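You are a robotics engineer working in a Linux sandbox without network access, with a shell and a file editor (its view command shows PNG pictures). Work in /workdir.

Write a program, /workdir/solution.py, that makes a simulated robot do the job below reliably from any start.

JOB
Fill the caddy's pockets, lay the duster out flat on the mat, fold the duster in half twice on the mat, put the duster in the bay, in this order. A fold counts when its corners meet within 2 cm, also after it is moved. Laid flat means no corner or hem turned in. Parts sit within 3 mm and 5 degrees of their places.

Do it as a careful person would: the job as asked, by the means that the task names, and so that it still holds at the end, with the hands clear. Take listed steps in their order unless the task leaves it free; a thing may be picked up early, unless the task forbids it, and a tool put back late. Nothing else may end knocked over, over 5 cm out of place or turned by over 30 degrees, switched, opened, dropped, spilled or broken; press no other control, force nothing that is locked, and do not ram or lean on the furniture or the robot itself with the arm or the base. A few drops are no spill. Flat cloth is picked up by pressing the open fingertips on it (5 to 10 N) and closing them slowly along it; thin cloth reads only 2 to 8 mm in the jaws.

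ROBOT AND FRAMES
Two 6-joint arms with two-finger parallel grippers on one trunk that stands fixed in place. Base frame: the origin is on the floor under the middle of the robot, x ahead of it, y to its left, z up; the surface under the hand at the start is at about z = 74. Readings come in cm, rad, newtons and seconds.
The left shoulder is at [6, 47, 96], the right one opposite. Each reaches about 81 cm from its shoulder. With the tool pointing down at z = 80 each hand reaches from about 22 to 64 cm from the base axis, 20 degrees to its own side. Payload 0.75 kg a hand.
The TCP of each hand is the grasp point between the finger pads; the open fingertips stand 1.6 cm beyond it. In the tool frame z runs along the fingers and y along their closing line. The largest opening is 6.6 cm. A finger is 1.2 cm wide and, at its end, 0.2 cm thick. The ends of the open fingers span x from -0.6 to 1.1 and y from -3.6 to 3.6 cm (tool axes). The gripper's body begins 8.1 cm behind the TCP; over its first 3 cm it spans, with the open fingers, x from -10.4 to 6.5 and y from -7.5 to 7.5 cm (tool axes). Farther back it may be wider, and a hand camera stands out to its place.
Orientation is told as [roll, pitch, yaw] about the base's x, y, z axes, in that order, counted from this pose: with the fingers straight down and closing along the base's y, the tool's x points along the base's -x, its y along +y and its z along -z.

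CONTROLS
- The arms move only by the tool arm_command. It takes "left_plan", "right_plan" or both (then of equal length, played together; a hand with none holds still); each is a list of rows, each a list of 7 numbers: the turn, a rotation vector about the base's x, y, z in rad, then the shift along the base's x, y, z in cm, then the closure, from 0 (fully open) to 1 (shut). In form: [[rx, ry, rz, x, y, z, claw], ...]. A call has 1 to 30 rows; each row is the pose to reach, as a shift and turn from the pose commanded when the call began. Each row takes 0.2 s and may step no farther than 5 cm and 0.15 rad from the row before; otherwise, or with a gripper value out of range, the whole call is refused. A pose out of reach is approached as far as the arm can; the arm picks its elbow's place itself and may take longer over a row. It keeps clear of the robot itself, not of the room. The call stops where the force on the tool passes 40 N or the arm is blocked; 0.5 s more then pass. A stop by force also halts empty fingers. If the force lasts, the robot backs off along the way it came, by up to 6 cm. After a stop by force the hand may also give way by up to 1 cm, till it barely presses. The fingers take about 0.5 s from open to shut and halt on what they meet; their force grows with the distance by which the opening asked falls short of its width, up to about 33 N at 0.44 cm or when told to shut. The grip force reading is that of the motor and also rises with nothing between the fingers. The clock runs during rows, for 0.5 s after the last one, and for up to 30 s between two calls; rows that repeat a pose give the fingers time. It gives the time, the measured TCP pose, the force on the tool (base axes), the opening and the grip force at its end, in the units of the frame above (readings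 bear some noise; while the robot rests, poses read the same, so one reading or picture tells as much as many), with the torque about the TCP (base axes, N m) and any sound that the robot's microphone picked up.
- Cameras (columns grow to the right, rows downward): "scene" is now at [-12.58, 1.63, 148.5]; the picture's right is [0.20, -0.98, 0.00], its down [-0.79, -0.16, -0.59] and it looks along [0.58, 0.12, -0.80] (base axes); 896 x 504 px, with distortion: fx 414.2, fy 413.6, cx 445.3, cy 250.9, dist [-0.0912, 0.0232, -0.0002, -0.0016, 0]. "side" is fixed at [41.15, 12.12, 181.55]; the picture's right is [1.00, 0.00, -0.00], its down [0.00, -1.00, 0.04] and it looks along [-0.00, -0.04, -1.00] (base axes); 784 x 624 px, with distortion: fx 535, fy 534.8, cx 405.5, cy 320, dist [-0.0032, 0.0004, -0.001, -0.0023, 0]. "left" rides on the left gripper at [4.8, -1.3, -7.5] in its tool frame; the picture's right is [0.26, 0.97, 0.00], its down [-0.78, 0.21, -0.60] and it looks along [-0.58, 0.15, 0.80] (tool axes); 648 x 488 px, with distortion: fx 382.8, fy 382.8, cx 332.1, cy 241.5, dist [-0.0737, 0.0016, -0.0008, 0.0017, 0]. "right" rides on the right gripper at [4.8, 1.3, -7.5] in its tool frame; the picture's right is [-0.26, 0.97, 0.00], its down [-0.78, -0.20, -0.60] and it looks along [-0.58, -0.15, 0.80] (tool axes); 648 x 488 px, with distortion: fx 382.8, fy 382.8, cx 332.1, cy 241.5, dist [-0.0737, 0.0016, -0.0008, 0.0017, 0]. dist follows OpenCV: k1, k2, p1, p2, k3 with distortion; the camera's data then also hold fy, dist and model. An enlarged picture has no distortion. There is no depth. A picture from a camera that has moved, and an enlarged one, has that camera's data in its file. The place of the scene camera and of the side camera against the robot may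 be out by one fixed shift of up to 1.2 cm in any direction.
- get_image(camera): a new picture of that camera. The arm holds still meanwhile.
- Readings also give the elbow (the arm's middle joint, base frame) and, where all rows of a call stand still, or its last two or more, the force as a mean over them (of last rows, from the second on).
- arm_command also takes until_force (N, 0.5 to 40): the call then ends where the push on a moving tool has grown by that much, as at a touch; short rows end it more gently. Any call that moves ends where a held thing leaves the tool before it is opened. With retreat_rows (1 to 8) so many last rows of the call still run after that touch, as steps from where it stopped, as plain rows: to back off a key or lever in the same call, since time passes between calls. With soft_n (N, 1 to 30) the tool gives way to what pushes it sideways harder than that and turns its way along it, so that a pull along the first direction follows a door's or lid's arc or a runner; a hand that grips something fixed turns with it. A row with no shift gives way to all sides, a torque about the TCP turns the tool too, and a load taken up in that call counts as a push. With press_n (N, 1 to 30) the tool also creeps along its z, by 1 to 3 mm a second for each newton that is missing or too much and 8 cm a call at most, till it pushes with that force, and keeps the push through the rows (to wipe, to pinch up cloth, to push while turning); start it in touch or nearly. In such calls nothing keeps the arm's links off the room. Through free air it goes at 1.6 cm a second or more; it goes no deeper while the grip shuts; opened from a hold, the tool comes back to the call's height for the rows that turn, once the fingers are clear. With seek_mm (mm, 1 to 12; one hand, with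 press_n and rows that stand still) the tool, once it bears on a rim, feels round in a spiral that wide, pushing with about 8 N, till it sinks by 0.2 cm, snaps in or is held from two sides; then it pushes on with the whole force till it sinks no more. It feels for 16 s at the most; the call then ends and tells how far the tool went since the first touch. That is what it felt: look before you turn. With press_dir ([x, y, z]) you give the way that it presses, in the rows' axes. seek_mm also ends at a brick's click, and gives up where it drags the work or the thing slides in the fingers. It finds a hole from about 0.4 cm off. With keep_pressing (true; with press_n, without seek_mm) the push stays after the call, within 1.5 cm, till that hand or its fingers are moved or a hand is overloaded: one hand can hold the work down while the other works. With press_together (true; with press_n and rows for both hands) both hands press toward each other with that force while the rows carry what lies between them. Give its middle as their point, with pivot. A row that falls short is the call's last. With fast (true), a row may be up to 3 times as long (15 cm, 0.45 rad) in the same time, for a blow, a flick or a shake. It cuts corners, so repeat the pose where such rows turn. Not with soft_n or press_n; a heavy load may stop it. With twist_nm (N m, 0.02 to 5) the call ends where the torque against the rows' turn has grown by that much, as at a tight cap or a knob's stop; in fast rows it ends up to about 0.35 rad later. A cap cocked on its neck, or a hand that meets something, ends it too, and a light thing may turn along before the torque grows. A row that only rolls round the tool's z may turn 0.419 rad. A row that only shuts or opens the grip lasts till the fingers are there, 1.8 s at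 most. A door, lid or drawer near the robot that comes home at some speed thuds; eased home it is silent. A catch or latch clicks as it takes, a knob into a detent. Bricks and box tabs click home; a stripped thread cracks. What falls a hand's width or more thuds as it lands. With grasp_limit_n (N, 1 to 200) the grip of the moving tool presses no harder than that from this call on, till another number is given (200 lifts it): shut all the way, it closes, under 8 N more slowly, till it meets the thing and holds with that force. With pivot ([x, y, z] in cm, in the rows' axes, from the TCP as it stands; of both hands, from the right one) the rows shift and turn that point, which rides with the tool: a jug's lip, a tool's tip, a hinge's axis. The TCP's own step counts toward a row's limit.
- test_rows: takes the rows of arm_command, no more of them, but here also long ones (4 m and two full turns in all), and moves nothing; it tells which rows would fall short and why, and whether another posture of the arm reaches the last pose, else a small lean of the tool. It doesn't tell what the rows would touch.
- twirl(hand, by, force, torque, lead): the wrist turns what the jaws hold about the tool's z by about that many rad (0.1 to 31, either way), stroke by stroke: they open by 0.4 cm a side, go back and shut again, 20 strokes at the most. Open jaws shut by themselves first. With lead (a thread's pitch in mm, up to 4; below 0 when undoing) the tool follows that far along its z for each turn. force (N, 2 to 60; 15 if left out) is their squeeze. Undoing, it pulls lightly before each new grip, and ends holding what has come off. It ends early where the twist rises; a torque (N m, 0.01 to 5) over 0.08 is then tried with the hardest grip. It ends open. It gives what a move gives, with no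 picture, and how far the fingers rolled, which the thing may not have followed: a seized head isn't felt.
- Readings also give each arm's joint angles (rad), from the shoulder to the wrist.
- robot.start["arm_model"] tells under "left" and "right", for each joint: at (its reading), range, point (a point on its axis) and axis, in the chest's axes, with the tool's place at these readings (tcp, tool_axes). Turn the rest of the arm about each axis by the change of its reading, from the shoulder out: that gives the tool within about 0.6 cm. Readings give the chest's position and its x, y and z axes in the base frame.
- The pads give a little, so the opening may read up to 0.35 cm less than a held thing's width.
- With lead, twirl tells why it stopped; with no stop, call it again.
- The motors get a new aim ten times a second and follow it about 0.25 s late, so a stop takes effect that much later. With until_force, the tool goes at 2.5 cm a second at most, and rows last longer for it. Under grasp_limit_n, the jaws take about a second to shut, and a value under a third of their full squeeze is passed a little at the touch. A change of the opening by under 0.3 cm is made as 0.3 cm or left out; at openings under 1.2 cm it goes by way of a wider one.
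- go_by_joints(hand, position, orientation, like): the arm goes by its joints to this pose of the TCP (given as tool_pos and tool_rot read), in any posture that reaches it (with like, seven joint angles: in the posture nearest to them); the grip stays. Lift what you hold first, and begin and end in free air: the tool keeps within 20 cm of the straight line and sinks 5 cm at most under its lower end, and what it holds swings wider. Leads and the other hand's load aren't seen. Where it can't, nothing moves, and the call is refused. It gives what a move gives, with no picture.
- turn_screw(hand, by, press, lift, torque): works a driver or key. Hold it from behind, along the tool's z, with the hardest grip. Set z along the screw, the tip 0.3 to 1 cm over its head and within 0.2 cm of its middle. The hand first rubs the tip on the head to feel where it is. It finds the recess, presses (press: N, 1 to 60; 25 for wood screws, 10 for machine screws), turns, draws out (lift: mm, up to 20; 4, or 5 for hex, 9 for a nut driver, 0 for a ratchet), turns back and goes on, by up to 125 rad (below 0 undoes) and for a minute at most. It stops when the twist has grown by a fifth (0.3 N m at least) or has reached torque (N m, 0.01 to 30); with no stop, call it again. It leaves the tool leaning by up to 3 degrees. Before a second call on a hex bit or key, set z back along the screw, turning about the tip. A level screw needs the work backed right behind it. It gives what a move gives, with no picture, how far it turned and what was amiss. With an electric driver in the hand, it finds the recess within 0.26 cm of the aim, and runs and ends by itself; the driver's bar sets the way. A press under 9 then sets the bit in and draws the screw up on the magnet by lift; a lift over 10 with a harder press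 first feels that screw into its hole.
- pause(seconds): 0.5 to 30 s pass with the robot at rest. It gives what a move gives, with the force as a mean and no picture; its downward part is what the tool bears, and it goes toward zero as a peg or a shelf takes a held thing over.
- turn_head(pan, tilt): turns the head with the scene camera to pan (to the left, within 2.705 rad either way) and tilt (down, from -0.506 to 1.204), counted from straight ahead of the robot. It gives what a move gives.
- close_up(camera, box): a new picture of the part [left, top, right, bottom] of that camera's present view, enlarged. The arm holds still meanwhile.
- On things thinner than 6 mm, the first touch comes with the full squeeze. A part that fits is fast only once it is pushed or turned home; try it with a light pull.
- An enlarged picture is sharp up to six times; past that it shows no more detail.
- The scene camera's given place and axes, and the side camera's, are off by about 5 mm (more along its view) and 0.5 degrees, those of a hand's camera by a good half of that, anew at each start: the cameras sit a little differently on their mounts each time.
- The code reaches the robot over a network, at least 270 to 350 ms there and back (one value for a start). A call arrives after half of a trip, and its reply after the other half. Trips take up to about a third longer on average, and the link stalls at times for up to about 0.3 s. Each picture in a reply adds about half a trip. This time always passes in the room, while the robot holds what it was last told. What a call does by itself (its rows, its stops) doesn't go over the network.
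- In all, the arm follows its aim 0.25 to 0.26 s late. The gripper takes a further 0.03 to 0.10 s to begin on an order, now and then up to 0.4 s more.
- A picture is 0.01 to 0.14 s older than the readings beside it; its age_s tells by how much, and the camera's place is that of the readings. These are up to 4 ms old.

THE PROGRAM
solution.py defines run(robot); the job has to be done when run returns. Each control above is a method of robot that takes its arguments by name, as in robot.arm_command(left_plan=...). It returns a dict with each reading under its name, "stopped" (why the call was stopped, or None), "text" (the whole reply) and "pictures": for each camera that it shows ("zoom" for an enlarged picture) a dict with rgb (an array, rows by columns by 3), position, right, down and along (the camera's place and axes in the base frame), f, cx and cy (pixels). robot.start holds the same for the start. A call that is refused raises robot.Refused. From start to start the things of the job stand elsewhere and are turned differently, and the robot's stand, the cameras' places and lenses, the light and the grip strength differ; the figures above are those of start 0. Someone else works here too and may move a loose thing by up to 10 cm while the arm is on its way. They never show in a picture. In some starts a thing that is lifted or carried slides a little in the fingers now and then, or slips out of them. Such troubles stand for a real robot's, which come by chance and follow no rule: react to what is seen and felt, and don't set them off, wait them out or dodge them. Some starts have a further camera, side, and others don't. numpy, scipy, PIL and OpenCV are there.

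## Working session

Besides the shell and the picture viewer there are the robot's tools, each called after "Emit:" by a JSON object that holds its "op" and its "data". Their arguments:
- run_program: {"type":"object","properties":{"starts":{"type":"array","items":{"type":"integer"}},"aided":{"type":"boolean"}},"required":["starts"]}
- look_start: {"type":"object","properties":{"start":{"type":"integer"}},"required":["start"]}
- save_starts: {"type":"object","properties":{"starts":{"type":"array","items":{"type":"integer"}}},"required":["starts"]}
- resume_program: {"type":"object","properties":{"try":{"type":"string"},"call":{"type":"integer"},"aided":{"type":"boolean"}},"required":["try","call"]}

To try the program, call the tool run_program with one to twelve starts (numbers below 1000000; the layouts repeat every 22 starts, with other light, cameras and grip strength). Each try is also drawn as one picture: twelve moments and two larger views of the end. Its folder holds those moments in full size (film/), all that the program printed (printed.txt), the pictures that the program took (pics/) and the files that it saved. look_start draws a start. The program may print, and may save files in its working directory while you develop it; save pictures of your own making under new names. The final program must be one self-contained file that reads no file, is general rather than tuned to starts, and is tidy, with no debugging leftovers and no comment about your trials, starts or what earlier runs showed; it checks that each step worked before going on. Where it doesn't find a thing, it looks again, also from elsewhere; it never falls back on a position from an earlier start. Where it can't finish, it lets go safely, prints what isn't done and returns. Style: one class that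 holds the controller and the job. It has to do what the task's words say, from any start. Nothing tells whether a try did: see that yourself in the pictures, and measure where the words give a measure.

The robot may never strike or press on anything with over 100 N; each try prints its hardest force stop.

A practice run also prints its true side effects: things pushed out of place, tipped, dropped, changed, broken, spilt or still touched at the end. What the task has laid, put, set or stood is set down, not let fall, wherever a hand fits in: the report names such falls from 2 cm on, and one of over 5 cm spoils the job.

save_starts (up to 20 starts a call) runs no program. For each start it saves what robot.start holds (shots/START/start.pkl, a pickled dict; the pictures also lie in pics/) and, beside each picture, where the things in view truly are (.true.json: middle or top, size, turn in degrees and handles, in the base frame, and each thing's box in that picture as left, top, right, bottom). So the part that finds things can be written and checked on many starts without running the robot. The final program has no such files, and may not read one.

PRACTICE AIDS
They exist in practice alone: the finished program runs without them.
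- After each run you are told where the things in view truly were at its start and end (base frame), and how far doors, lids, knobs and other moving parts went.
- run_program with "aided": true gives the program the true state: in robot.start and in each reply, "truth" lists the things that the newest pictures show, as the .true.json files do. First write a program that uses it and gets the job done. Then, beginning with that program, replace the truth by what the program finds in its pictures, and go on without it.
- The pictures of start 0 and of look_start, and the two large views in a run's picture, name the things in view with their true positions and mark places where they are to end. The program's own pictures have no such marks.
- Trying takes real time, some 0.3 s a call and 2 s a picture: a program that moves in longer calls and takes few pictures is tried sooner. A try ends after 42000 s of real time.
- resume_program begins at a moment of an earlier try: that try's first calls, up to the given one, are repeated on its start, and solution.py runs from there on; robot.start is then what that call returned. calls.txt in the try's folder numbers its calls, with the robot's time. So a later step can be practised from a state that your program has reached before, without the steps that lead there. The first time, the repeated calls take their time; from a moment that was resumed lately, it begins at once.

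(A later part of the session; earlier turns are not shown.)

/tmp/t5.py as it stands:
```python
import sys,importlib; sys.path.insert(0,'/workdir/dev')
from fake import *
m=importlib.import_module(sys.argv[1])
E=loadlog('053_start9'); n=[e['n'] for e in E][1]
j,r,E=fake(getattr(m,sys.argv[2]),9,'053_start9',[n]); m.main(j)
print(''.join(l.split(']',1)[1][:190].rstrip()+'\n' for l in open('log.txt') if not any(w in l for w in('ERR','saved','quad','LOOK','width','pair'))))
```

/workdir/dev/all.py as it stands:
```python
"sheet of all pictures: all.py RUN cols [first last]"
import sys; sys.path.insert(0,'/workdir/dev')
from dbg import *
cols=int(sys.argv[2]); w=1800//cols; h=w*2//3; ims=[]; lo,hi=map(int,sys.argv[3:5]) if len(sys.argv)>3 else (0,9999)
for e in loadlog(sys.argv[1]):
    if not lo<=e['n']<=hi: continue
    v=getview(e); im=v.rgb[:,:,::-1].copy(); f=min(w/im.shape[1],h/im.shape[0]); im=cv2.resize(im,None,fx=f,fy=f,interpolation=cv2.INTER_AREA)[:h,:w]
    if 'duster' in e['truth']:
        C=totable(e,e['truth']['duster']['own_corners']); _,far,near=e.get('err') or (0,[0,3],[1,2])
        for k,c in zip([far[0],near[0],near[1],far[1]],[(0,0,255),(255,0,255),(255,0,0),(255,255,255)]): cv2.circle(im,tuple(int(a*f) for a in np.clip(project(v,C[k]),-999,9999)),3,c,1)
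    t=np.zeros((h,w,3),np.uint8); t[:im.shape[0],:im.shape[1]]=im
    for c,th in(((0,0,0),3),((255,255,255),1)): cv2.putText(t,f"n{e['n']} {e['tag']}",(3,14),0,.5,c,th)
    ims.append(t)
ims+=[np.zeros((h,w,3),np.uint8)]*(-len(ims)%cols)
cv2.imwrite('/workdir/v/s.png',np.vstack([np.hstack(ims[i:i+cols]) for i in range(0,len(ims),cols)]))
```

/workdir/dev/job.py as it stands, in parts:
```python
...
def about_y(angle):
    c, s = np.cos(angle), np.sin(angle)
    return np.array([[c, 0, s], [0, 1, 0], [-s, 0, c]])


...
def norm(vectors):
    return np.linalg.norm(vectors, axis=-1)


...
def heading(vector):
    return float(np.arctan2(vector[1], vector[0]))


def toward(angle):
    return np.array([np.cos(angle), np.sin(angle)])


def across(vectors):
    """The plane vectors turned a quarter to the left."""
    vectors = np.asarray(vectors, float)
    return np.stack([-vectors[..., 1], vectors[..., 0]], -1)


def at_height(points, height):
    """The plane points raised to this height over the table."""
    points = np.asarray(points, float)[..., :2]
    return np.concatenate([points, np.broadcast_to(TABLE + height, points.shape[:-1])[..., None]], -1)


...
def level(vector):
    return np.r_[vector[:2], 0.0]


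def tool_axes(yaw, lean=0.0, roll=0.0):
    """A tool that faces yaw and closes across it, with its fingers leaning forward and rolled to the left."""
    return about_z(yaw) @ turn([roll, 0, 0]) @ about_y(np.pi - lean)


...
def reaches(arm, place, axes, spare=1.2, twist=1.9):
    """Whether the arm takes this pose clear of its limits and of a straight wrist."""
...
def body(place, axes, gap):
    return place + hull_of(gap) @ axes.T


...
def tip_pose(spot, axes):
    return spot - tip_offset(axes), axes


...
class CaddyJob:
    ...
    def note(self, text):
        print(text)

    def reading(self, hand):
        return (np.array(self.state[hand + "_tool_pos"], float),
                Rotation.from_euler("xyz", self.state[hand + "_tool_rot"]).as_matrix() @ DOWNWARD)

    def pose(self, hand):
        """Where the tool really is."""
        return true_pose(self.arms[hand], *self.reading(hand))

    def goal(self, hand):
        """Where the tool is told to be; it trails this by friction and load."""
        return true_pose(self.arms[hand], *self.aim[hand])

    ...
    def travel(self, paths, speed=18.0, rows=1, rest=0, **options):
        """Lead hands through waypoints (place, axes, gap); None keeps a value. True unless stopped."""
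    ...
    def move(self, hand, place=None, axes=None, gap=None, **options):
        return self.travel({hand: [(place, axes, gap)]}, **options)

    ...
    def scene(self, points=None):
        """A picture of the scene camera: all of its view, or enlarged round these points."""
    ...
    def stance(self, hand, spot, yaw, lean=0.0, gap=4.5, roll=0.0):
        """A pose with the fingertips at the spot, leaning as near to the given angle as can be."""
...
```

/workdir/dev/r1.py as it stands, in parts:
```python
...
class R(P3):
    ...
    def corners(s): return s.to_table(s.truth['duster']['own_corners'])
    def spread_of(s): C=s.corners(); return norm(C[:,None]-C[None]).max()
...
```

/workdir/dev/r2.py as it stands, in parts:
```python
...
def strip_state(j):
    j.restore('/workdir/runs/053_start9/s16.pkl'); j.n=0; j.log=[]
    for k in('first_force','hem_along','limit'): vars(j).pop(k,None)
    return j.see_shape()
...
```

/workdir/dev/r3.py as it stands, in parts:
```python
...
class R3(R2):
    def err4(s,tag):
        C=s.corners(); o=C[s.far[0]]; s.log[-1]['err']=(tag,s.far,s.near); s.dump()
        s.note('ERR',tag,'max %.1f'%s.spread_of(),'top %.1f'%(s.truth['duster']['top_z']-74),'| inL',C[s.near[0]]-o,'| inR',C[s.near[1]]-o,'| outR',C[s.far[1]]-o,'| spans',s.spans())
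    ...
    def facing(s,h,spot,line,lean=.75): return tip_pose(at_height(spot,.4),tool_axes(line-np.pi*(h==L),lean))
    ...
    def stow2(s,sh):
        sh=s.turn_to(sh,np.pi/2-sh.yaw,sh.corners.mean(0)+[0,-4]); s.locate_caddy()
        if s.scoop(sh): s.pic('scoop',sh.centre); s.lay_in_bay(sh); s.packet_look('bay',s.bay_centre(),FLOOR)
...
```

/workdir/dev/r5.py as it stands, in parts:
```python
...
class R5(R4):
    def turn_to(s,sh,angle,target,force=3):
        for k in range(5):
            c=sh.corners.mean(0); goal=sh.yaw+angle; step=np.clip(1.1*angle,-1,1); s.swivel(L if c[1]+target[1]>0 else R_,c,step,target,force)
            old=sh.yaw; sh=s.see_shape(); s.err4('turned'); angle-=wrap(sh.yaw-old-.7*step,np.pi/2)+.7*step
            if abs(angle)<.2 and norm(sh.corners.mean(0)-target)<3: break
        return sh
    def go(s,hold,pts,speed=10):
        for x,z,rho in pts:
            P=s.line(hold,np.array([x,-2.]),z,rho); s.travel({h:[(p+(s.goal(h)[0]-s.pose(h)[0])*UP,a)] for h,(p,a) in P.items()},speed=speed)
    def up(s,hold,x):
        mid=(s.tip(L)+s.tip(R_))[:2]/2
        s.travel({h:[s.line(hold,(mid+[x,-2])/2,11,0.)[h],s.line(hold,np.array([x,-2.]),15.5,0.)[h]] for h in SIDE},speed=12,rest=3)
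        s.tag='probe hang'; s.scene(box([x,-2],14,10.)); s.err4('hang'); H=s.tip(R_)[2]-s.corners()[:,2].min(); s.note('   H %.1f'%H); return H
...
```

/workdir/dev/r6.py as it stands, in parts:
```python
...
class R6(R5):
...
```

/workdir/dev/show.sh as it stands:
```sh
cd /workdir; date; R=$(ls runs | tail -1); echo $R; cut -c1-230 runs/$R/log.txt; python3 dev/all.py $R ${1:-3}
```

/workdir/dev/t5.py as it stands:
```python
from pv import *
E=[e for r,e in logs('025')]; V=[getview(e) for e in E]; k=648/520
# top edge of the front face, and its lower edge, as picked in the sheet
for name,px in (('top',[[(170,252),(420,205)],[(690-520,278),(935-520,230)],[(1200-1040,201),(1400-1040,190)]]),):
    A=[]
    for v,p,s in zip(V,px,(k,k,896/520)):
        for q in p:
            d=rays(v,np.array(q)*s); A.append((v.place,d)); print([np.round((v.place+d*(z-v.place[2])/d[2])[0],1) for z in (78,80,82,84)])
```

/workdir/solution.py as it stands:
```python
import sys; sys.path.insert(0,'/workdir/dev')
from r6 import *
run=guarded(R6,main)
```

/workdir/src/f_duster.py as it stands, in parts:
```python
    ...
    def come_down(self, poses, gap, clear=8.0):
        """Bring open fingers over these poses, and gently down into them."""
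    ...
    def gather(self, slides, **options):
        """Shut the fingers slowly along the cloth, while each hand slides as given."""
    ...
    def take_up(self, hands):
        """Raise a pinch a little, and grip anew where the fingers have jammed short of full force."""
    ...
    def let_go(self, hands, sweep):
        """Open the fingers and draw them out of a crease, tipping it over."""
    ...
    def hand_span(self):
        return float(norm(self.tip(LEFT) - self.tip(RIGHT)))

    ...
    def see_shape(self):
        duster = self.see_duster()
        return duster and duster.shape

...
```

View /workdir/v/s.png

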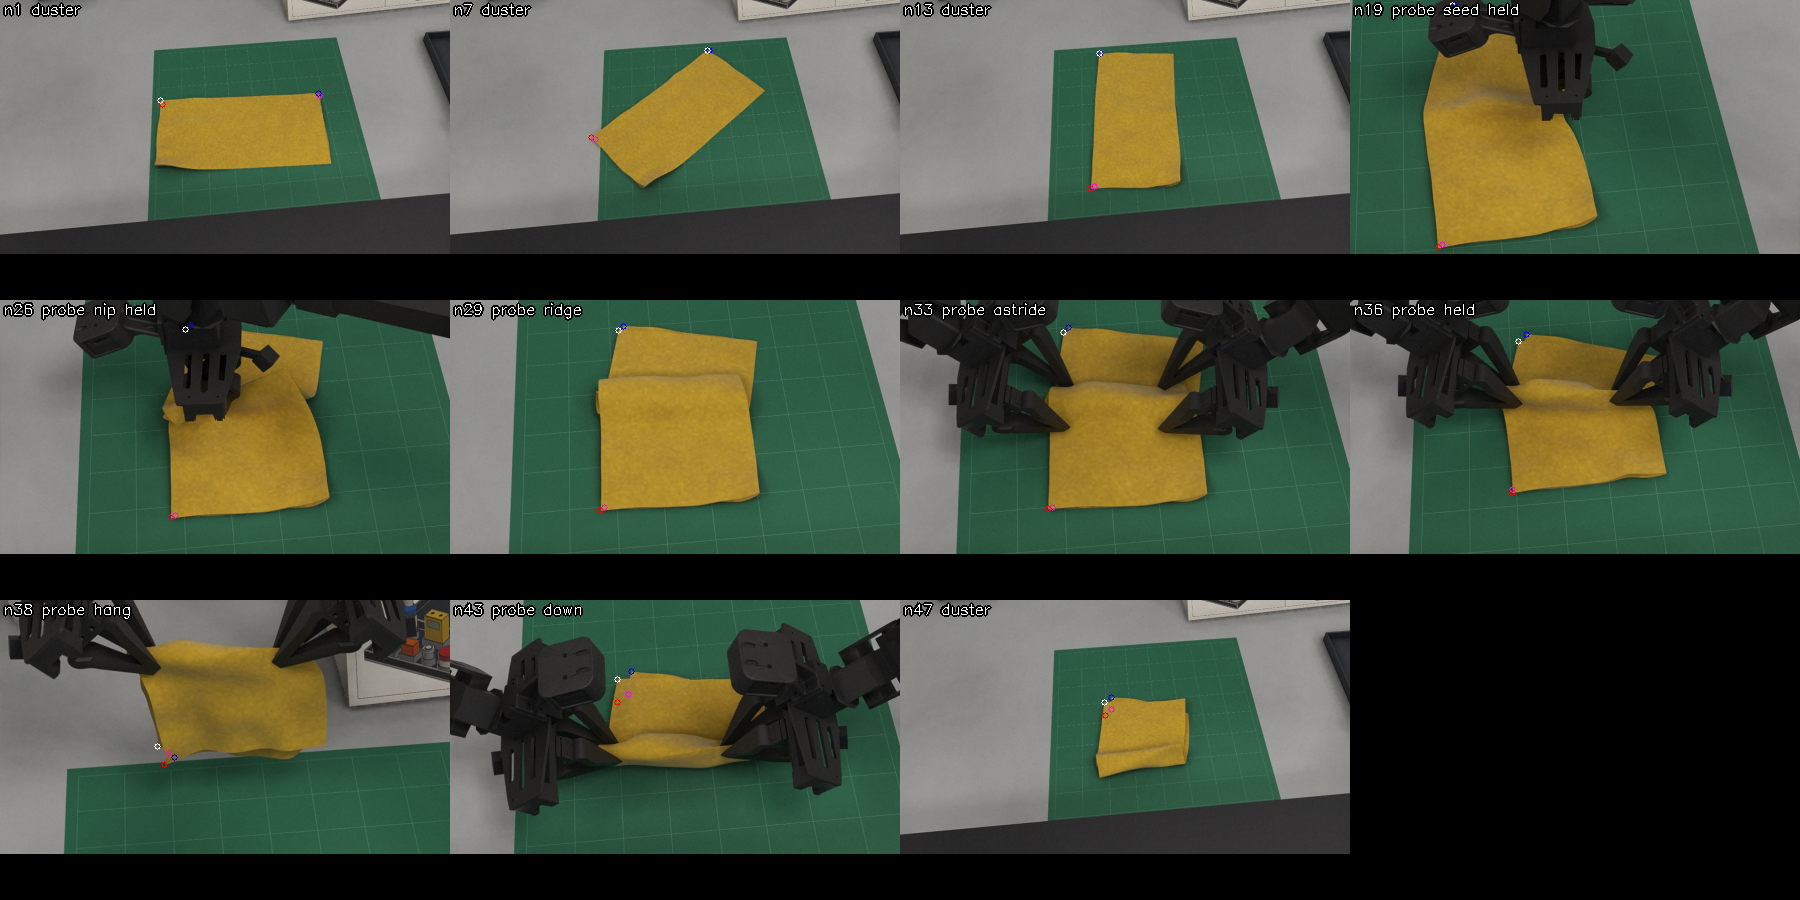

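```bash
cd /workdir; cat > dev/r7.py <<'E'
from r6 import *
class R7(R6):
    def nip3(s,h,pose,force,gap=WIDE_GAP):
        s.come_down({h:pose},gap,6.); s.gather({h:0.},press_n=force,press_dir=[0,0,-1]); s.take_up([h])
    def line(s,hold,c,z,rho):
        P={}
        for h in SIDE:
            for r in np.arange(rho,rho+.5,.04):
                P[h]=tip_pose(at_height(c+[0,SIDE[h]*hold.width/2+hold.dy],z),about_y(-r)@tool_axes(np.pi/2,{L:0.,R_:.75}[h]))
                if reaches(s.arms[h],*P[h]): break
            else: s.note('BAD',h,c,z,rho)
            if r>rho: s.note('  rolled',h,c,z,'%.2f'%r)
        return P
def main(j):
    sh=j.turn_to(strip_state(j),np.pi/2+.05,np.array([41.,-1.]))
    ends={L:sh.corners[:2].mean(0),R_:sh.corners[2:].mean(0)}; line=heading(ends[L]-ends[R_]); u=toward(line); c=sh.corners.mean(0); b=.3*across(u)*-1
    j.nip3(R_,j.facing(R_,ends[R_]+1.6*u+b,line),4); j.pic('seed',c)
    P=tip_pose(at_height(ends[R_]+11.2*u+b,.4),tool_axes(line)); j.note(reaches(j.arms[L],*P),cdist(body(*P,6.5),body(*j.pose(R_),0.)).min())
    j.move(L,P[0]+[0,8,12],P[1],WIDE_GAP); j.nip3(L,P,3); j.pic('nip',c)
    hold=Bag(width=j.hand_span()+.6,dy=3.)
    H=j.up(hold,54.); j.go(hold,[(53,H-.5,.2),(45,H-2.5,.3),(37.5,1.5,.2),(34,1.2,.12)]); j.pic('down',[40,1])
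    j.let_go(SIDE,np.array([-3.5,0])); sh=j.see_shape(); j.err4('free')
    if j.spread_of()<3.5: j.stow2(sh)
E
sed -i 's/r6 import/r7 import/; s/R6/R7/' solution.py; python3 /tmp/t5.py r7 R7 | tail -12; grep -n "def hand_span" -A3 src/f_duster.py
```

```text
   at r e=[ 0. -0.  0.] lean=43 F=0.3
   up r [ 36.81 -16.59  77.2 ] o=0.4 g=30
 False 3.6402547672421526
   at l e=[-0.86  1.54 -0.03] lean=0 F=-1.1
   up l [36.44 -5.36 77.16] o=0.4 g=30
   rolled left [45.31 -6.49] 11 0.04
   rolled left [54. -2.] 15.5 0.28
   rolled left [45.31 -6.49] 11 0.04
   rolled left [54. -2.] 15.5 0.28
    H 14.7
   rolled left [53. -2.] 14.19356840105057 0.24

264:    def hand_span(self):
265-        return float(norm(self.tip(LEFT) - self.tip(RIGHT)))
266-
267-    def hang_between(self, hold, centre, height, **options):
```

Emit:
{"op": "resume_program", "data": {"try": "053_start9", "call": 243, "aided": true}}

```text
start 9: the program ran to its end; ended at 597 s after 38 calls; force stops 0; side effects: none; picture: runs/075_start9/film.png
truly, at the start (base frame, cm): lens cleaner bottle middle [56.5, -36.7, 78.8], turned 165.0 degrees; pocket line tester middle [27.2, -33.4, 77.4], turned 69.0 degrees; pocket torch middle [35.5, -31.1, 77.8], turned 45.0 degrees; fuse case middle [42.3, -34.2, 75.8], turned 6.0 degrees; spare lock relay middle [41.6, -25.8, 75.9], turned 62.0 degrees; spare push switch middle [48.1, -28.5, 75.8], turned -164.0 degrees; small screw pot middle [50.2, -36.2, 76.0], turned -158.0 degrees; duster middle [39.4, 13.9, 75.5], its own corners [[44.1, 20.2, 74.1], [40.2, 14.9, 74.1], [29.0, 5.1, 74.1], [29.5, 14.5, 74.1]], 28% lying open; mat top [39.6, -6.0, 74.0], turned -90.0 degrees; bay top [45.6, -52.5, 74.4], turned -90.0 degrees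; service caddy middle [38.8, -52.5, 75.2], turned -90.0 degrees; leaflet middle [74.3, -35.7, 87.3], turned -87.0 degrees
truly, at the end (base frame, cm): lens cleaner bottle middle [32.6, -45.7, 79.2], turned 164.0 degrees; pocket line tester middle [32.7, -52.5, 77.8], turned 89.0 degrees; pocket torch middle [32.6, -59.4, 78.2], turned 43.0 degrees; fuse case middle [26.0, -45.1, 76.2], turned -90.0 degrees; spare lock relay middle [26.0, -50.4, 76.3], turned 90.0 degrees; spare push switch middle [26.1, -54.9, 76.2], turned 46.0 degrees; small screw pot middle [26.0, -59.9, 76.4], turned 171.0 degrees; duster middle [37.5, 0.8, 75.1], its own corners [[40.8, 3.3, 74.1], [48.2, 2.9, 74.3], [43.1, 10.4, 74.1], [40.6, 8.9, 74.1]], 30% lying open; mat top [39.6, -6.0, 74.0], turned -90.0 degrees; bay top [45.7, -52.5, 74.4], turned -90.0 degrees; service caddy middle [38.8, -52.5, 75.2], turned -90.0 degrees
```

```bash
sh /workdir/dev/show.sh 4
```

```text
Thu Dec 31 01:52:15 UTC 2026
075_start9
[1|p1|t506|r2] LOOK 0.51 at [-2.4   2.59] [15.05 29.79 15.01 29.38] -3 [0.49 1.22 0.42 0.1 ] 1.12 0.03 true 0.51 top 1.8 [29.1, 0.4, 29.2, 0.9, 28.9, 29.4]
[1|p1|t506|r2] swivel right [37.26 -3.4 ] [41. -1.] [True, True, True, True, True]
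[4|p1|t515|r17]   at r e=[-0.04  0.1  -0.05] lean=0 F=1.7
[5|p1|t518|r34]   end [40.95 -0.51 73.99] [-0.    0.02 -1.  ] 0.9921307149008749
[7|p2|t523|r46] LOOK 0.51 at [1.42 5.96] [15.19 29.7  14.87 29.34] 44 [0.34 1.44 0.36 0.3 ] 1.16 0.03 true 0.51 top 1.7 [28.8, 0.3, 28.9, 0.9, 28.6, 29.1]
[7|p2|t523|r46] ERR turned max 29.1 top 1.7 | inL [-0.3 -0.8 -0.1] | inR [ 20.13 -21.07  -0.1 ] | outR [ 20.13 -20.77   0.  ] | spans [28.92 28.78]
[7|p2|t523|r46] swivel right [41.06 -0.06] [41. -1.] [False, True, True, True, True]
[10|p2|t530|r60]   at r e=[-0.09 -0.05 -0.07] lean=0 F=2.0
[11|p2|t534|r80]   end [40.93 -0.82 73.97] [-0.    0.01 -1.  ] 0.8616789360080412
[13|p3|t538|r98] LOOK 0.51 at [1.2  5.52] [29.94 14.95 29.04 14.74] -5 [0.71 0.16 0.95 0.04] 0.60 0.08 true 0.51 top 1.5 [29.2, 0.4, 29.2, 0.6, 29.0, 29.4]
[13|p3|t538|r98] ERR turned max 29.4 top 1.5 | inL [ 0.2 -0.6 -0.1] | inR [29.29 -2.7  -0.1 ] | outR [29.09 -2.4   0.  ] | spans [29.19 29.17]
[16|p3|t547|r115]   at r e=[ 0.03 -0.01  0.06] lean=43 F=2.8
[19|p3|t560|r243]   up r [40.55 -6.21 75.35] o=0.32 g=32.1
[20|p4|t560|r246] ERR seed max 29.3 top 3.4 | inL [ 0.3 -0.3 -0.1] | inR [29.29 -1.7  -0.1 ] | outR [29.09 -1.6   0.  ] | spans [29.14 29.03]
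[20|p4|t560|r246] True 2.762508607286998
[24|p4|t569|r312]   at l e=[-0.    0.19 -0.13] lean=0 F=0.8
[26|p4|t575|r372]   up l [41.08  3.58 74.71] o=1.13 g=32.1
[27|p5|t575|r375] ERR nip max 25.9 top 3.6 | inL [ 0.2 -0.3 -0.1] | inR [25.79 -2.29 -0.1 ] | outR [24.3  -1.08  0.  ] | spans [24.32 25.67]
[27|p5|t575|r375]   rolled left [54. -2.] 15.5 0.32
[27|p5|t575|r375]   rolled left [54. -2.] 15.5 0.32
[29|p6|t579|r395] ERR hang max 10.1 top 18.5 | inL [-0.42 -5.1  -3.4 ] | inR [ 5.58 -5.12 -3.4 ] | outR [3.21 2.39 2.4 ] | spans [4.66 6.  ]
[29|p6|t579|r395]    H 15.3
[29|p6|t579|r395]   rolled left [53. -2.] 14.846738686768703 0.28
[34|p7|t586|r436] ERR down max 9.9 top 3.4 | inL [ 0.18 -5.7   0.  ] | inR [ 7.48 -6.43  0.1 ] | outR [3.4  1.09 0.  ] | spans [3.57 7.33]
[38|p8|t596|r466] LOOK 0.28 at [-0.83  7.75] [14.43 15.26 18.35 16.2 ] -5 [1.74 0.9  1.76 2.5 ] 1.87 0.31 true 0.3 top 3.7 [7.4, 9.1, 2.9, 5.6, 7.5, 9.7]
[38|p8|t596|r466] ERR free max 9.7 top 3.7 | inL [ 0.18 -5.6   0.  ] | inR [ 7.58 -6.03  0.2 ] | outR [2.51 1.49 0.  ] | spans [2.92 7.41]
```

View /workdir/v/s.png

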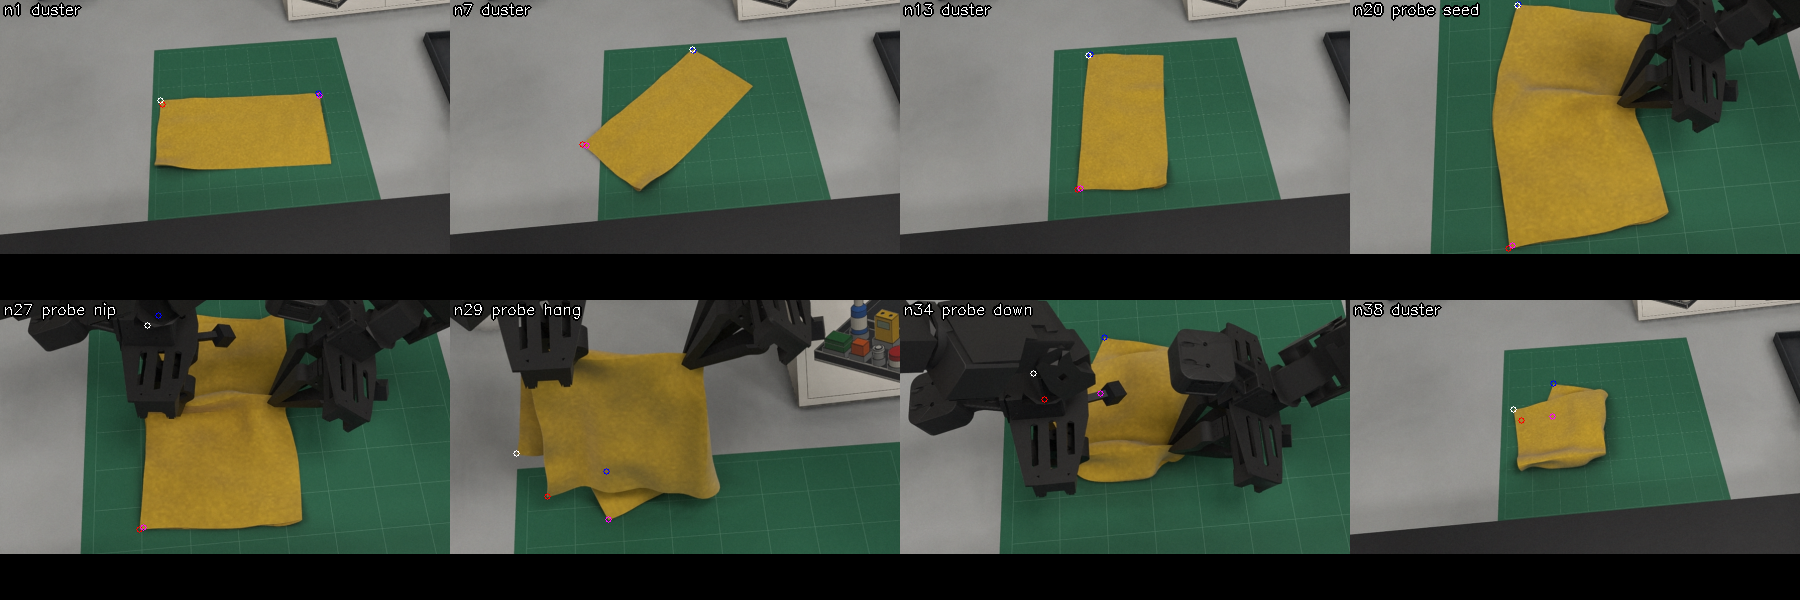

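```bash
cd /workdir; cat > dev/r8.py <<'E'
from r7 import *
class R8(R7):
    def arch1(s,sh,mover,wide=5.8,narrow=2.4,bias=0.):
        v=across(toward(sh.yaw)); c=sh.corners.mean(0)+bias*v
        P={h:s.stance(h,at_height(c+SIDE[h]*wide*v,.4),sh.yaw,gap=0.,roll=-.68*SIDE[h]) for h in SIDE}
        s.come_down(P,0.,5.); t0={h:s.tip(h)[:2] for h in SIDE}
        s.travel({h:[(),(),(),(s.goal(h)[0]-level(SIDE[h]*(h==mover)*(2*(wide-narrow)+.4)*v),)] for h in SIDE},speed=4,rest=2,press_n=3,press_dir=[0,0,-1])
        m=(s.tip(L)+s.tip(R_))[:2]/2; s.pic('arch',m); s.note('  tips',[s.tip(h)[:2]-t0[h] for h in SIDE],m)
        for h in SIDE: s.aim[h]=s.reading(h)
        s.travel({h:[(s.goal(h)[0]+2*UP+level(SIDE[h]*1.5*v),),(s.goal(h)[0]+9*UP+level(SIDE[h]*9*v),)] for h in SIDE},speed=12)
        s.pic('arch free',m); C=s.corners(); s.note('  ends mid off',(C.mean(0)[:2]-m)@v); return m
    def pair(s,hold,c,z,yaw,rho=0.):
        P={}
        for h in SIDE:
            near=h==hold.near
            for r in sorted(np.arange(-.5,.7,.04),key=abs):
                P[h]=tip_pose(at_height(c+(-1 if near else 1)*hold.width/2*toward(yaw),z),about_y(-rho-r)@tool_axes(yaw,.74*near))
                if reaches(s.arms[h],*P[h]): break
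            else: s.note('BAD',h,c,z,rho)
            if abs(r)>.03: s.note('  rolled',h,c,z,'%.2f'%r)
        return P
    def go2(s,hold,pts,speed=10,rest=0):
        for x,z,rho in pts:
            P=s.pair(hold,np.array([x,hold.y]),z,hold.yaw,rho); s.travel({h:[(p+(s.goal(h)[0]-s.pose(h)[0])*UP,a)] for h,(p,a) in P.items()},speed=speed,rest=rest)
    def fold_arch(s,sh,mover,near,tips=1.3,**k):
        m=s.arch1(sh,mover,**k); hold=Bag(near=near,width=10.,yaw=-SIDE[near]*np.pi/2,y=-4.*SIDE[near])
        P=s.pair(hold,m,tips,sh.yaw); s.travel({h:[(p+[0,10*SIDE[h],9],a,6.5)] for h,(p,a) in P.items()}); s.come_down(P,6.5,8.); s.pic('astride',m)
        s.gather({h:0. for h in SIDE}); s.take_up(SIDE); s.pic('held',m); hold.width=norm((s.tip(L)-s.tip(R_))[:2])+.5
        top=np.array([52.,hold.y]); W=[s.pair(hold,m,8.,sh.yaw)]+[s.pair(hold,m+p*p*(top-m),14.,sh.yaw+p*(hold.yaw-sh.yaw),.2*p) for p in np.linspace(0,1,5)]
        s.travel({h:[w[h] for w in W] for h in SIDE},speed=10,rest=4)
        s.tag='probe hang'; s.scene(box(top,14,10.)); s.err4('hang'); H=s.tip(R_)[2]-s.corners()[:,2].mean(); s.note('   H %.1f'%H)
        s.go2(hold,[(51,H-.3,.25),(43.5,H-2.5,.3),(37,1.5,.2),(34,1.2,.12)]); s.pic('down',[40,hold.y])
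        s.let_go(SIDE,np.array([-4.,0])); sh=s.see_shape(); s.err4('free'); return sh
def main(j):
    sh=j.fold_arch(strip_state(j),R_,L)
    if j.spread_of()<3.5: j.stow2(sh)
E
sed -i 's/r7 import/r8 import/; s/R7/R8/' solution.py; python3 /tmp/t5.py r8 R8 | tail -22
```

```text
   at l e=[-0.  0. -0.] lean=-1 F=-1.1 r e=[ 0. -0.  0.] lean=-1 F=0.3
   tips [array([ 0., -0.]), array([0.37, 7.19])] [37.44  0.19]
   ends mid off -3.675405582350369
   rolled right [37.44  0.19] 1.3 0.06
   at l e=[-0.  0.  0.] lean=44 F=-1.1 r e=[-0.  0. -0.] lean=3 F=0.3
   up l [32.45  0.45 78.1 ] o=0.4 g=30 r [42.44 -0.07 78.1 ] o=0.4 g=30
   rolled right [37.44  0.19] 8.0 0.14
   rolled right [37.44  0.19] 14.0 0.22
   rolled left [41.08 -0.86] 14.0 0.06
    H 13.2
```

Emit:
{"op": "resume_program", "data": {"try": "053_start9", "call": 243, "aided": true}}

```text
start 9: the program ran to its end; ended at 569 s after 33 calls; force stops 0; side effects: none; picture: runs/076_start9/film.png
truly, at the start (base frame, cm): lens cleaner bottle middle [56.5, -36.7, 78.8], turned 165.0 degrees; pocket line tester middle [27.2, -33.4, 77.4], turned 69.0 degrees; pocket torch middle [35.5, -31.1, 77.8], turned 45.0 degrees; fuse case middle [42.3, -34.2, 75.8], turned 6.0 degrees; spare lock relay middle [41.6, -25.8, 75.9], turned 62.0 degrees; spare push switch middle [48.1, -28.5, 75.8], turned -164.0 degrees; small screw pot middle [50.2, -36.2, 76.0], turned -158.0 degrees; duster middle [39.4, 13.9, 75.5], its own corners [[44.1, 20.2, 74.1], [40.2, 14.9, 74.1], [29.0, 5.1, 74.1], [29.5, 14.5, 74.1]], 28% lying open; mat top [39.6, -6.0, 74.0], turned -90.0 degrees; bay top [45.6, -52.5, 74.4], turned -90.0 degrees; service caddy middle [38.8, -52.5, 75.2], turned -90.0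 degrees; leaflet middle [74.3, -35.7, 87.3], turned -87.0 degrees
truly, at the end (base frame, cm): lens cleaner bottle middle [32.6, -45.7, 79.2], turned 164.0 degrees; pocket line tester middle [32.7, -52.5, 77.8], turned 89.0 degrees; pocket torch middle [32.6, -59.4, 78.2], turned 43.0 degrees; fuse case middle [26.0, -45.1, 76.2], turned -90.0 degrees; spare lock relay middle [26.0, -50.4, 76.3], turned 90.0 degrees; spare push switch middle [26.1, -54.9, 76.2], turned 46.0 degrees; small screw pot middle [26.0, -59.9, 76.4], turned 171.0 degrees; duster middle [40.2, -1.4, 76.0], its own corners [[45.9, 1.4, 74.5], [47.8, -2.6, 74.1], [47.5, -4.2, 74.1], [43.9, 6.0, 74.1]], 19% lying open; mat top [39.6, -6.0, 74.0], turned -90.0 degrees; bay top [45.7, -52.5, 74.4], turned -90.0 degrees
```

```bash
sh /workdir/dev/show.sh 4
```

```text
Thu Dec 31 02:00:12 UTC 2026
076_start9
[1|p1|t506|r2] LOOK 0.51 at [-2.4   2.59] [15.05 29.79 15.01 29.38] -3 [0.49 1.22 0.42 0.1 ] 1.12 0.03 true 0.51 top 1.8 [29.1, 0.4, 29.2, 0.9, 28.9, 29.4]
[4|p1|t515|r16]   at l e=[-0.01 -0.01 -0.07] lean=-1 F=2.7 r e=[0.14 0.08 0.04] lean=-1 F=1.8
[6|p2|t518|r43] ERR arch max 22.7 top 4.0 | inL [-0.8 -0.3 -0.1] | inR [ -0.98 -22.7   -0.1 ] | outR [ -0.68 -22.5    0.1 ] | spans [22.51 22.4 ]
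[6|p2|t518|r43]   tips [array([ 0.19, -0.28]), array([0.83, 7.02])] [37.83  0.  ]
[8|p3|t521|r60] ERR arch free max 23.6 top 4.0 | inL [-0.7 -0.3 -0.1] | inR [ -0.78 -23.6   -0.1 ] | outR [ -0.58 -23.4    0.  ] | spans [23.41 23.3 ]
[8|p3|t521|r60]   ends mid off 0.006438140723642539
[8|p3|t521|r60]   rolled right [37.83  0.  ] 1.3 0.06
[12|p3|t530|r82]   at l e=[ 0.13 -0.18  0.19] lean=44 F=2.4 r e=[-0.02 -0.16 -0.19] lean=3 F=0.2
[13|p4|t530|r85] ERR astride max 23.6 top 4.0 | inL [-0.7 -0.3 -0.1] | inR [ -0.78 -23.6   -0.1 ] | outR [ -0.58 -23.4    0.  ] | spans [23.41 23.3 ]
[16|p4|t547|r225]   up l [33.18  0.42 76.59] o=0.42 g=32.1 r [42.84 -0.75 76.92] o=0.46 g=31.3
[17|p5|t547|r228] ERR held max 21.2 top 5.3 | inL [-0.5  0.3  0. ] | inR [ -1.67 -20.69   0.  ] | outR [ -1.87 -20.89   0.1 ] | spans [20.98 21.03]
[17|p5|t547|r228]   rolled right [37.83  0.  ] 8.0 0.14
[17|p5|t547|r228]   rolled right [37.83  0.  ] 14.0 0.22
[17|p5|t547|r228]   rolled left [41.37 -1.  ] 14.0 0.06
[20|p6|t552|r265] ERR hang max 7.3 top 16.1 | inL [ 0.49 -2.6  -0.4 ] | inR [ 1.98 -4.61 -4.  ] | outR [ 2.18 -5.81 -3.8 ] | spans [7.27 4.38]
[20|p6|t552|r265]    H 11.2
[29|p7|t562|r331] ERR down max 5.0 top 16.0 | inL [-0.51 -2.   -0.4 ] | inR [ 0.59 -2.8  -3.8 ] | outR [ 0.49 -3.2  -3.8 ] | spans [4.99 3.66]
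[31|p7|t567|r340]    STOPPED stopped in row 3 (left hand): the arm was blocked (arm near the other arm); the commanded pose is now the measured one
[33|p8|t568|r344] LOOK 0.11 at [-1.36  5.26] [ 8.28  8.35 11.06 11.15] -11 [0.1  1.16 0.34 1.08] 3.36 0.45 true 0.19 top 7.9 [4.4, 1.6, 10.8, 5.0, 5.8, 9.4]
[33|p8|t568|r344] ERR free max 10.8 top 7.9 | inL [ 1.98 -4.61  0.4 ] | inR [ 3.87 -8.61  0.  ] | outR [  3.56 -10.21   0.  ] | spans [10.82  4.45]
```

View /workdir/v/s.png

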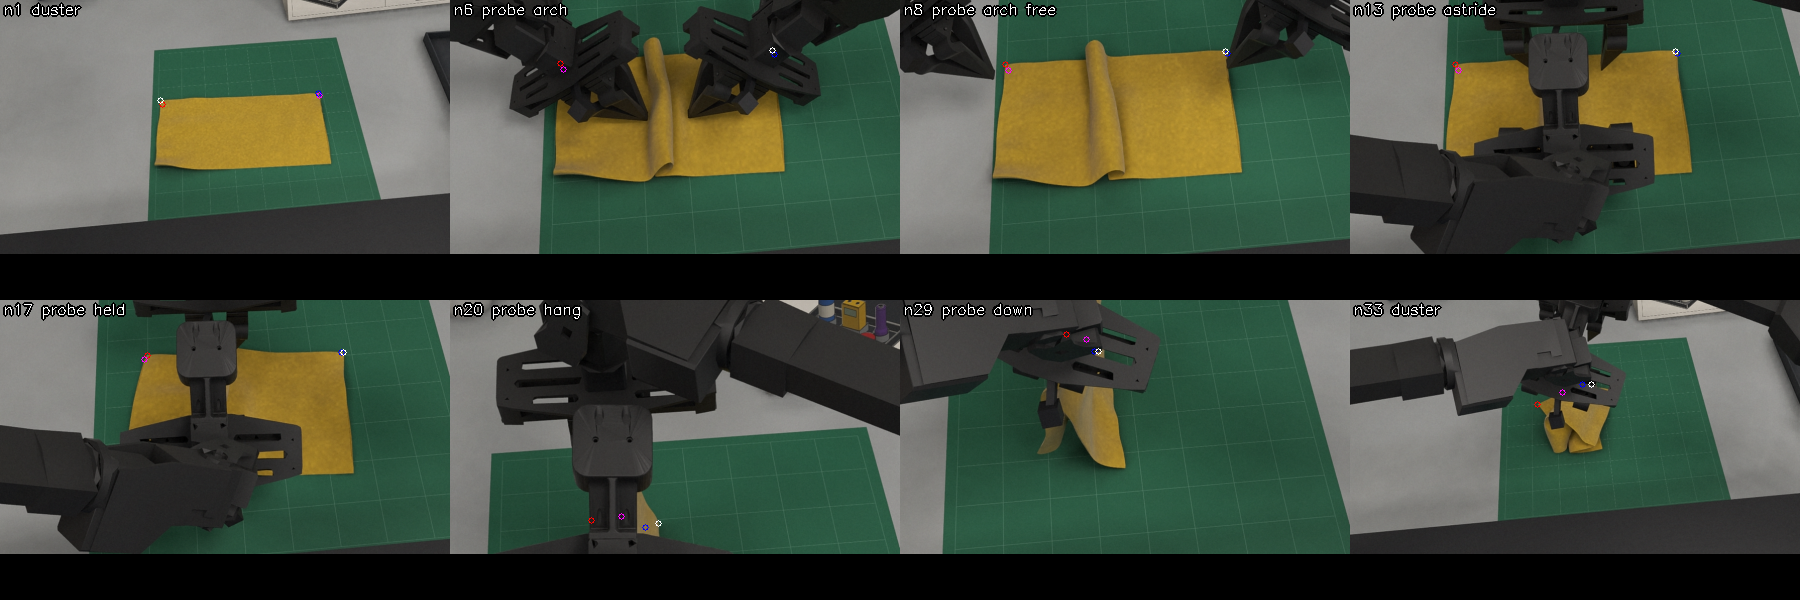

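```bash
cd /workdir; ls; ls dev src; wc -l src/*.py dev/*.py; cat solution.py
```

```text
cache
dev
pics
runs
shots
solution.py
src
start0
v
dev:
__pycache__
all.py
b_044.py
build.py
byv.py
cal.pkl
cl.py
cl2.py
cl3.py
corner.py
crep.py
dbg.py
ear.py
f1tab.py
f_044.py
f_052.py
f_old.py
fake.py
full.py
job.py
job_050.py
job_052.py
last.py
lib.py
mk.py
multi.py
pa.py
pick.py
ps.py
pv.py
q1.py
q10.py
q11.py
q2.py
q3.py
q4.py
q5.py
q6.py
q7.py
q8.py
q9.py
r1.py
r2.py
r3.py
r4.py
r5.py
r6.py
r7.py
r8.py
rep.py
sheet.py
show.sh
st2.py
states.py
t1.py
t10.py
t11.py
t12.py
t13.py
t14.py
t15.py
t16.py
t17.py
t18.py
t19.py
t2.py
t20.py
t21.py
t22.py
t23.py
t24.py
t25.py
t26.py
t27.py
t28.py
t29.py
t3.py
t30.py
t31.py
t32.py
t4.py
t5.py
t6.py
t7.py
t8.py
t9.py
tipdata.py
vis0.py
x1.py
x2.py
x3.py
x4.py
y1.py
z1.py
z2.py
z3.py
z4.py

src:
a_geom.py
b_cloth.py
c_parts.py
d_ctrl.py
e_caddy.py
f_duster.py
   397 src/a_geom.py
   182 src/b_cloth.py
   322 src/c_parts.py
   202 src/d_ctrl.py
   295 src/e_caddy.py
   547 src/f_duster.py
    15 dev/all.py
   140 dev/b_044.py
     3 dev/build.py
    15 dev/byv.py
    40 dev/cl.py
   130 dev/cl2.py
    32 dev/cl3.py
    12 dev/corner.py
    12 dev/crep.py
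    82 dev/dbg.py
    15 dev/ear.py
    14 dev/f1tab.py
   459 dev/f_044.py
   513 dev/f_052.py
   311 dev/f_old.py
    26 dev/fake.py
    24 dev/full.py
  1945 dev/job.py
  1811 dev/job_050.py
  1906 dev/job_052.py
     7 dev/last.py
   111 dev/lib.py
    15 dev/mk.py
    10 dev/multi.py
    23 dev/pa.py
     8 dev/pick.py
    14 dev/ps.py
    27 dev/pv.py
    27 dev/q1.py
    28 dev/q10.py
    13 dev/q11.py
    25 dev/q2.py
    17 dev/q3.py
    30 dev/q4.py
    33 dev/q5.py
    18 dev/q6.py
    19 dev/q7.py
    15 dev/q8.py
    14 dev/q9.py
    78 dev/r1.py
    40 dev/r2.py
    41 dev/r3.py
    39 dev/r4.py
    24 dev/r5.py
    17 dev/r6.py
    23 dev/r7.py
    36 dev/r8.py
    17 dev/rep.py
    15 dev/sheet.py
    10 dev/st2.py
    24 dev/states.py
    10 dev/t1.py
    10 dev/t10.py
     9 dev/t11.py
    13 dev/t12.py
    13 dev/t13.py
    12 dev/t14.py
    13 dev/t15.py
    18 dev/t16.py
     3 dev/t17.py
    14 dev/t18.py
    14 dev/t19.py
    10 dev/t2.py
     9 dev/t20.py
    12 dev/t21.py
    31 dev/t22.py
    16 dev/t23.py
     9 dev/t24.py
    10 dev/t25.py
    11 dev/t26.py
    24 dev/t27.py
    13 dev/t28.py
    17 dev/t29.py
    19 dev/t3.py
     8 dev/t30.py
    18 dev/t31.py
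    11 dev/t32.py
     8 dev/t4.py
     8 dev/t5.py
     7 dev/t6.py
     5 dev/t7.py
    18 dev/t8.py
    16 dev/t9.py
    43 dev/tipdata.py
    77 dev/vis0.py
    93 dev/x1.py
   134 dev/x2.py
   107 dev/x3.py
   205 dev/x4.py
    10 dev/y1.py
    87 dev/z1.py
    70 dev/z2.py
    41 dev/z3.py
    38 dev/z4.py
 11582 total
import sys; sys.path.insert(0,'/workdir/dev')
from r8 import *
run=guarded(R8,main)
```

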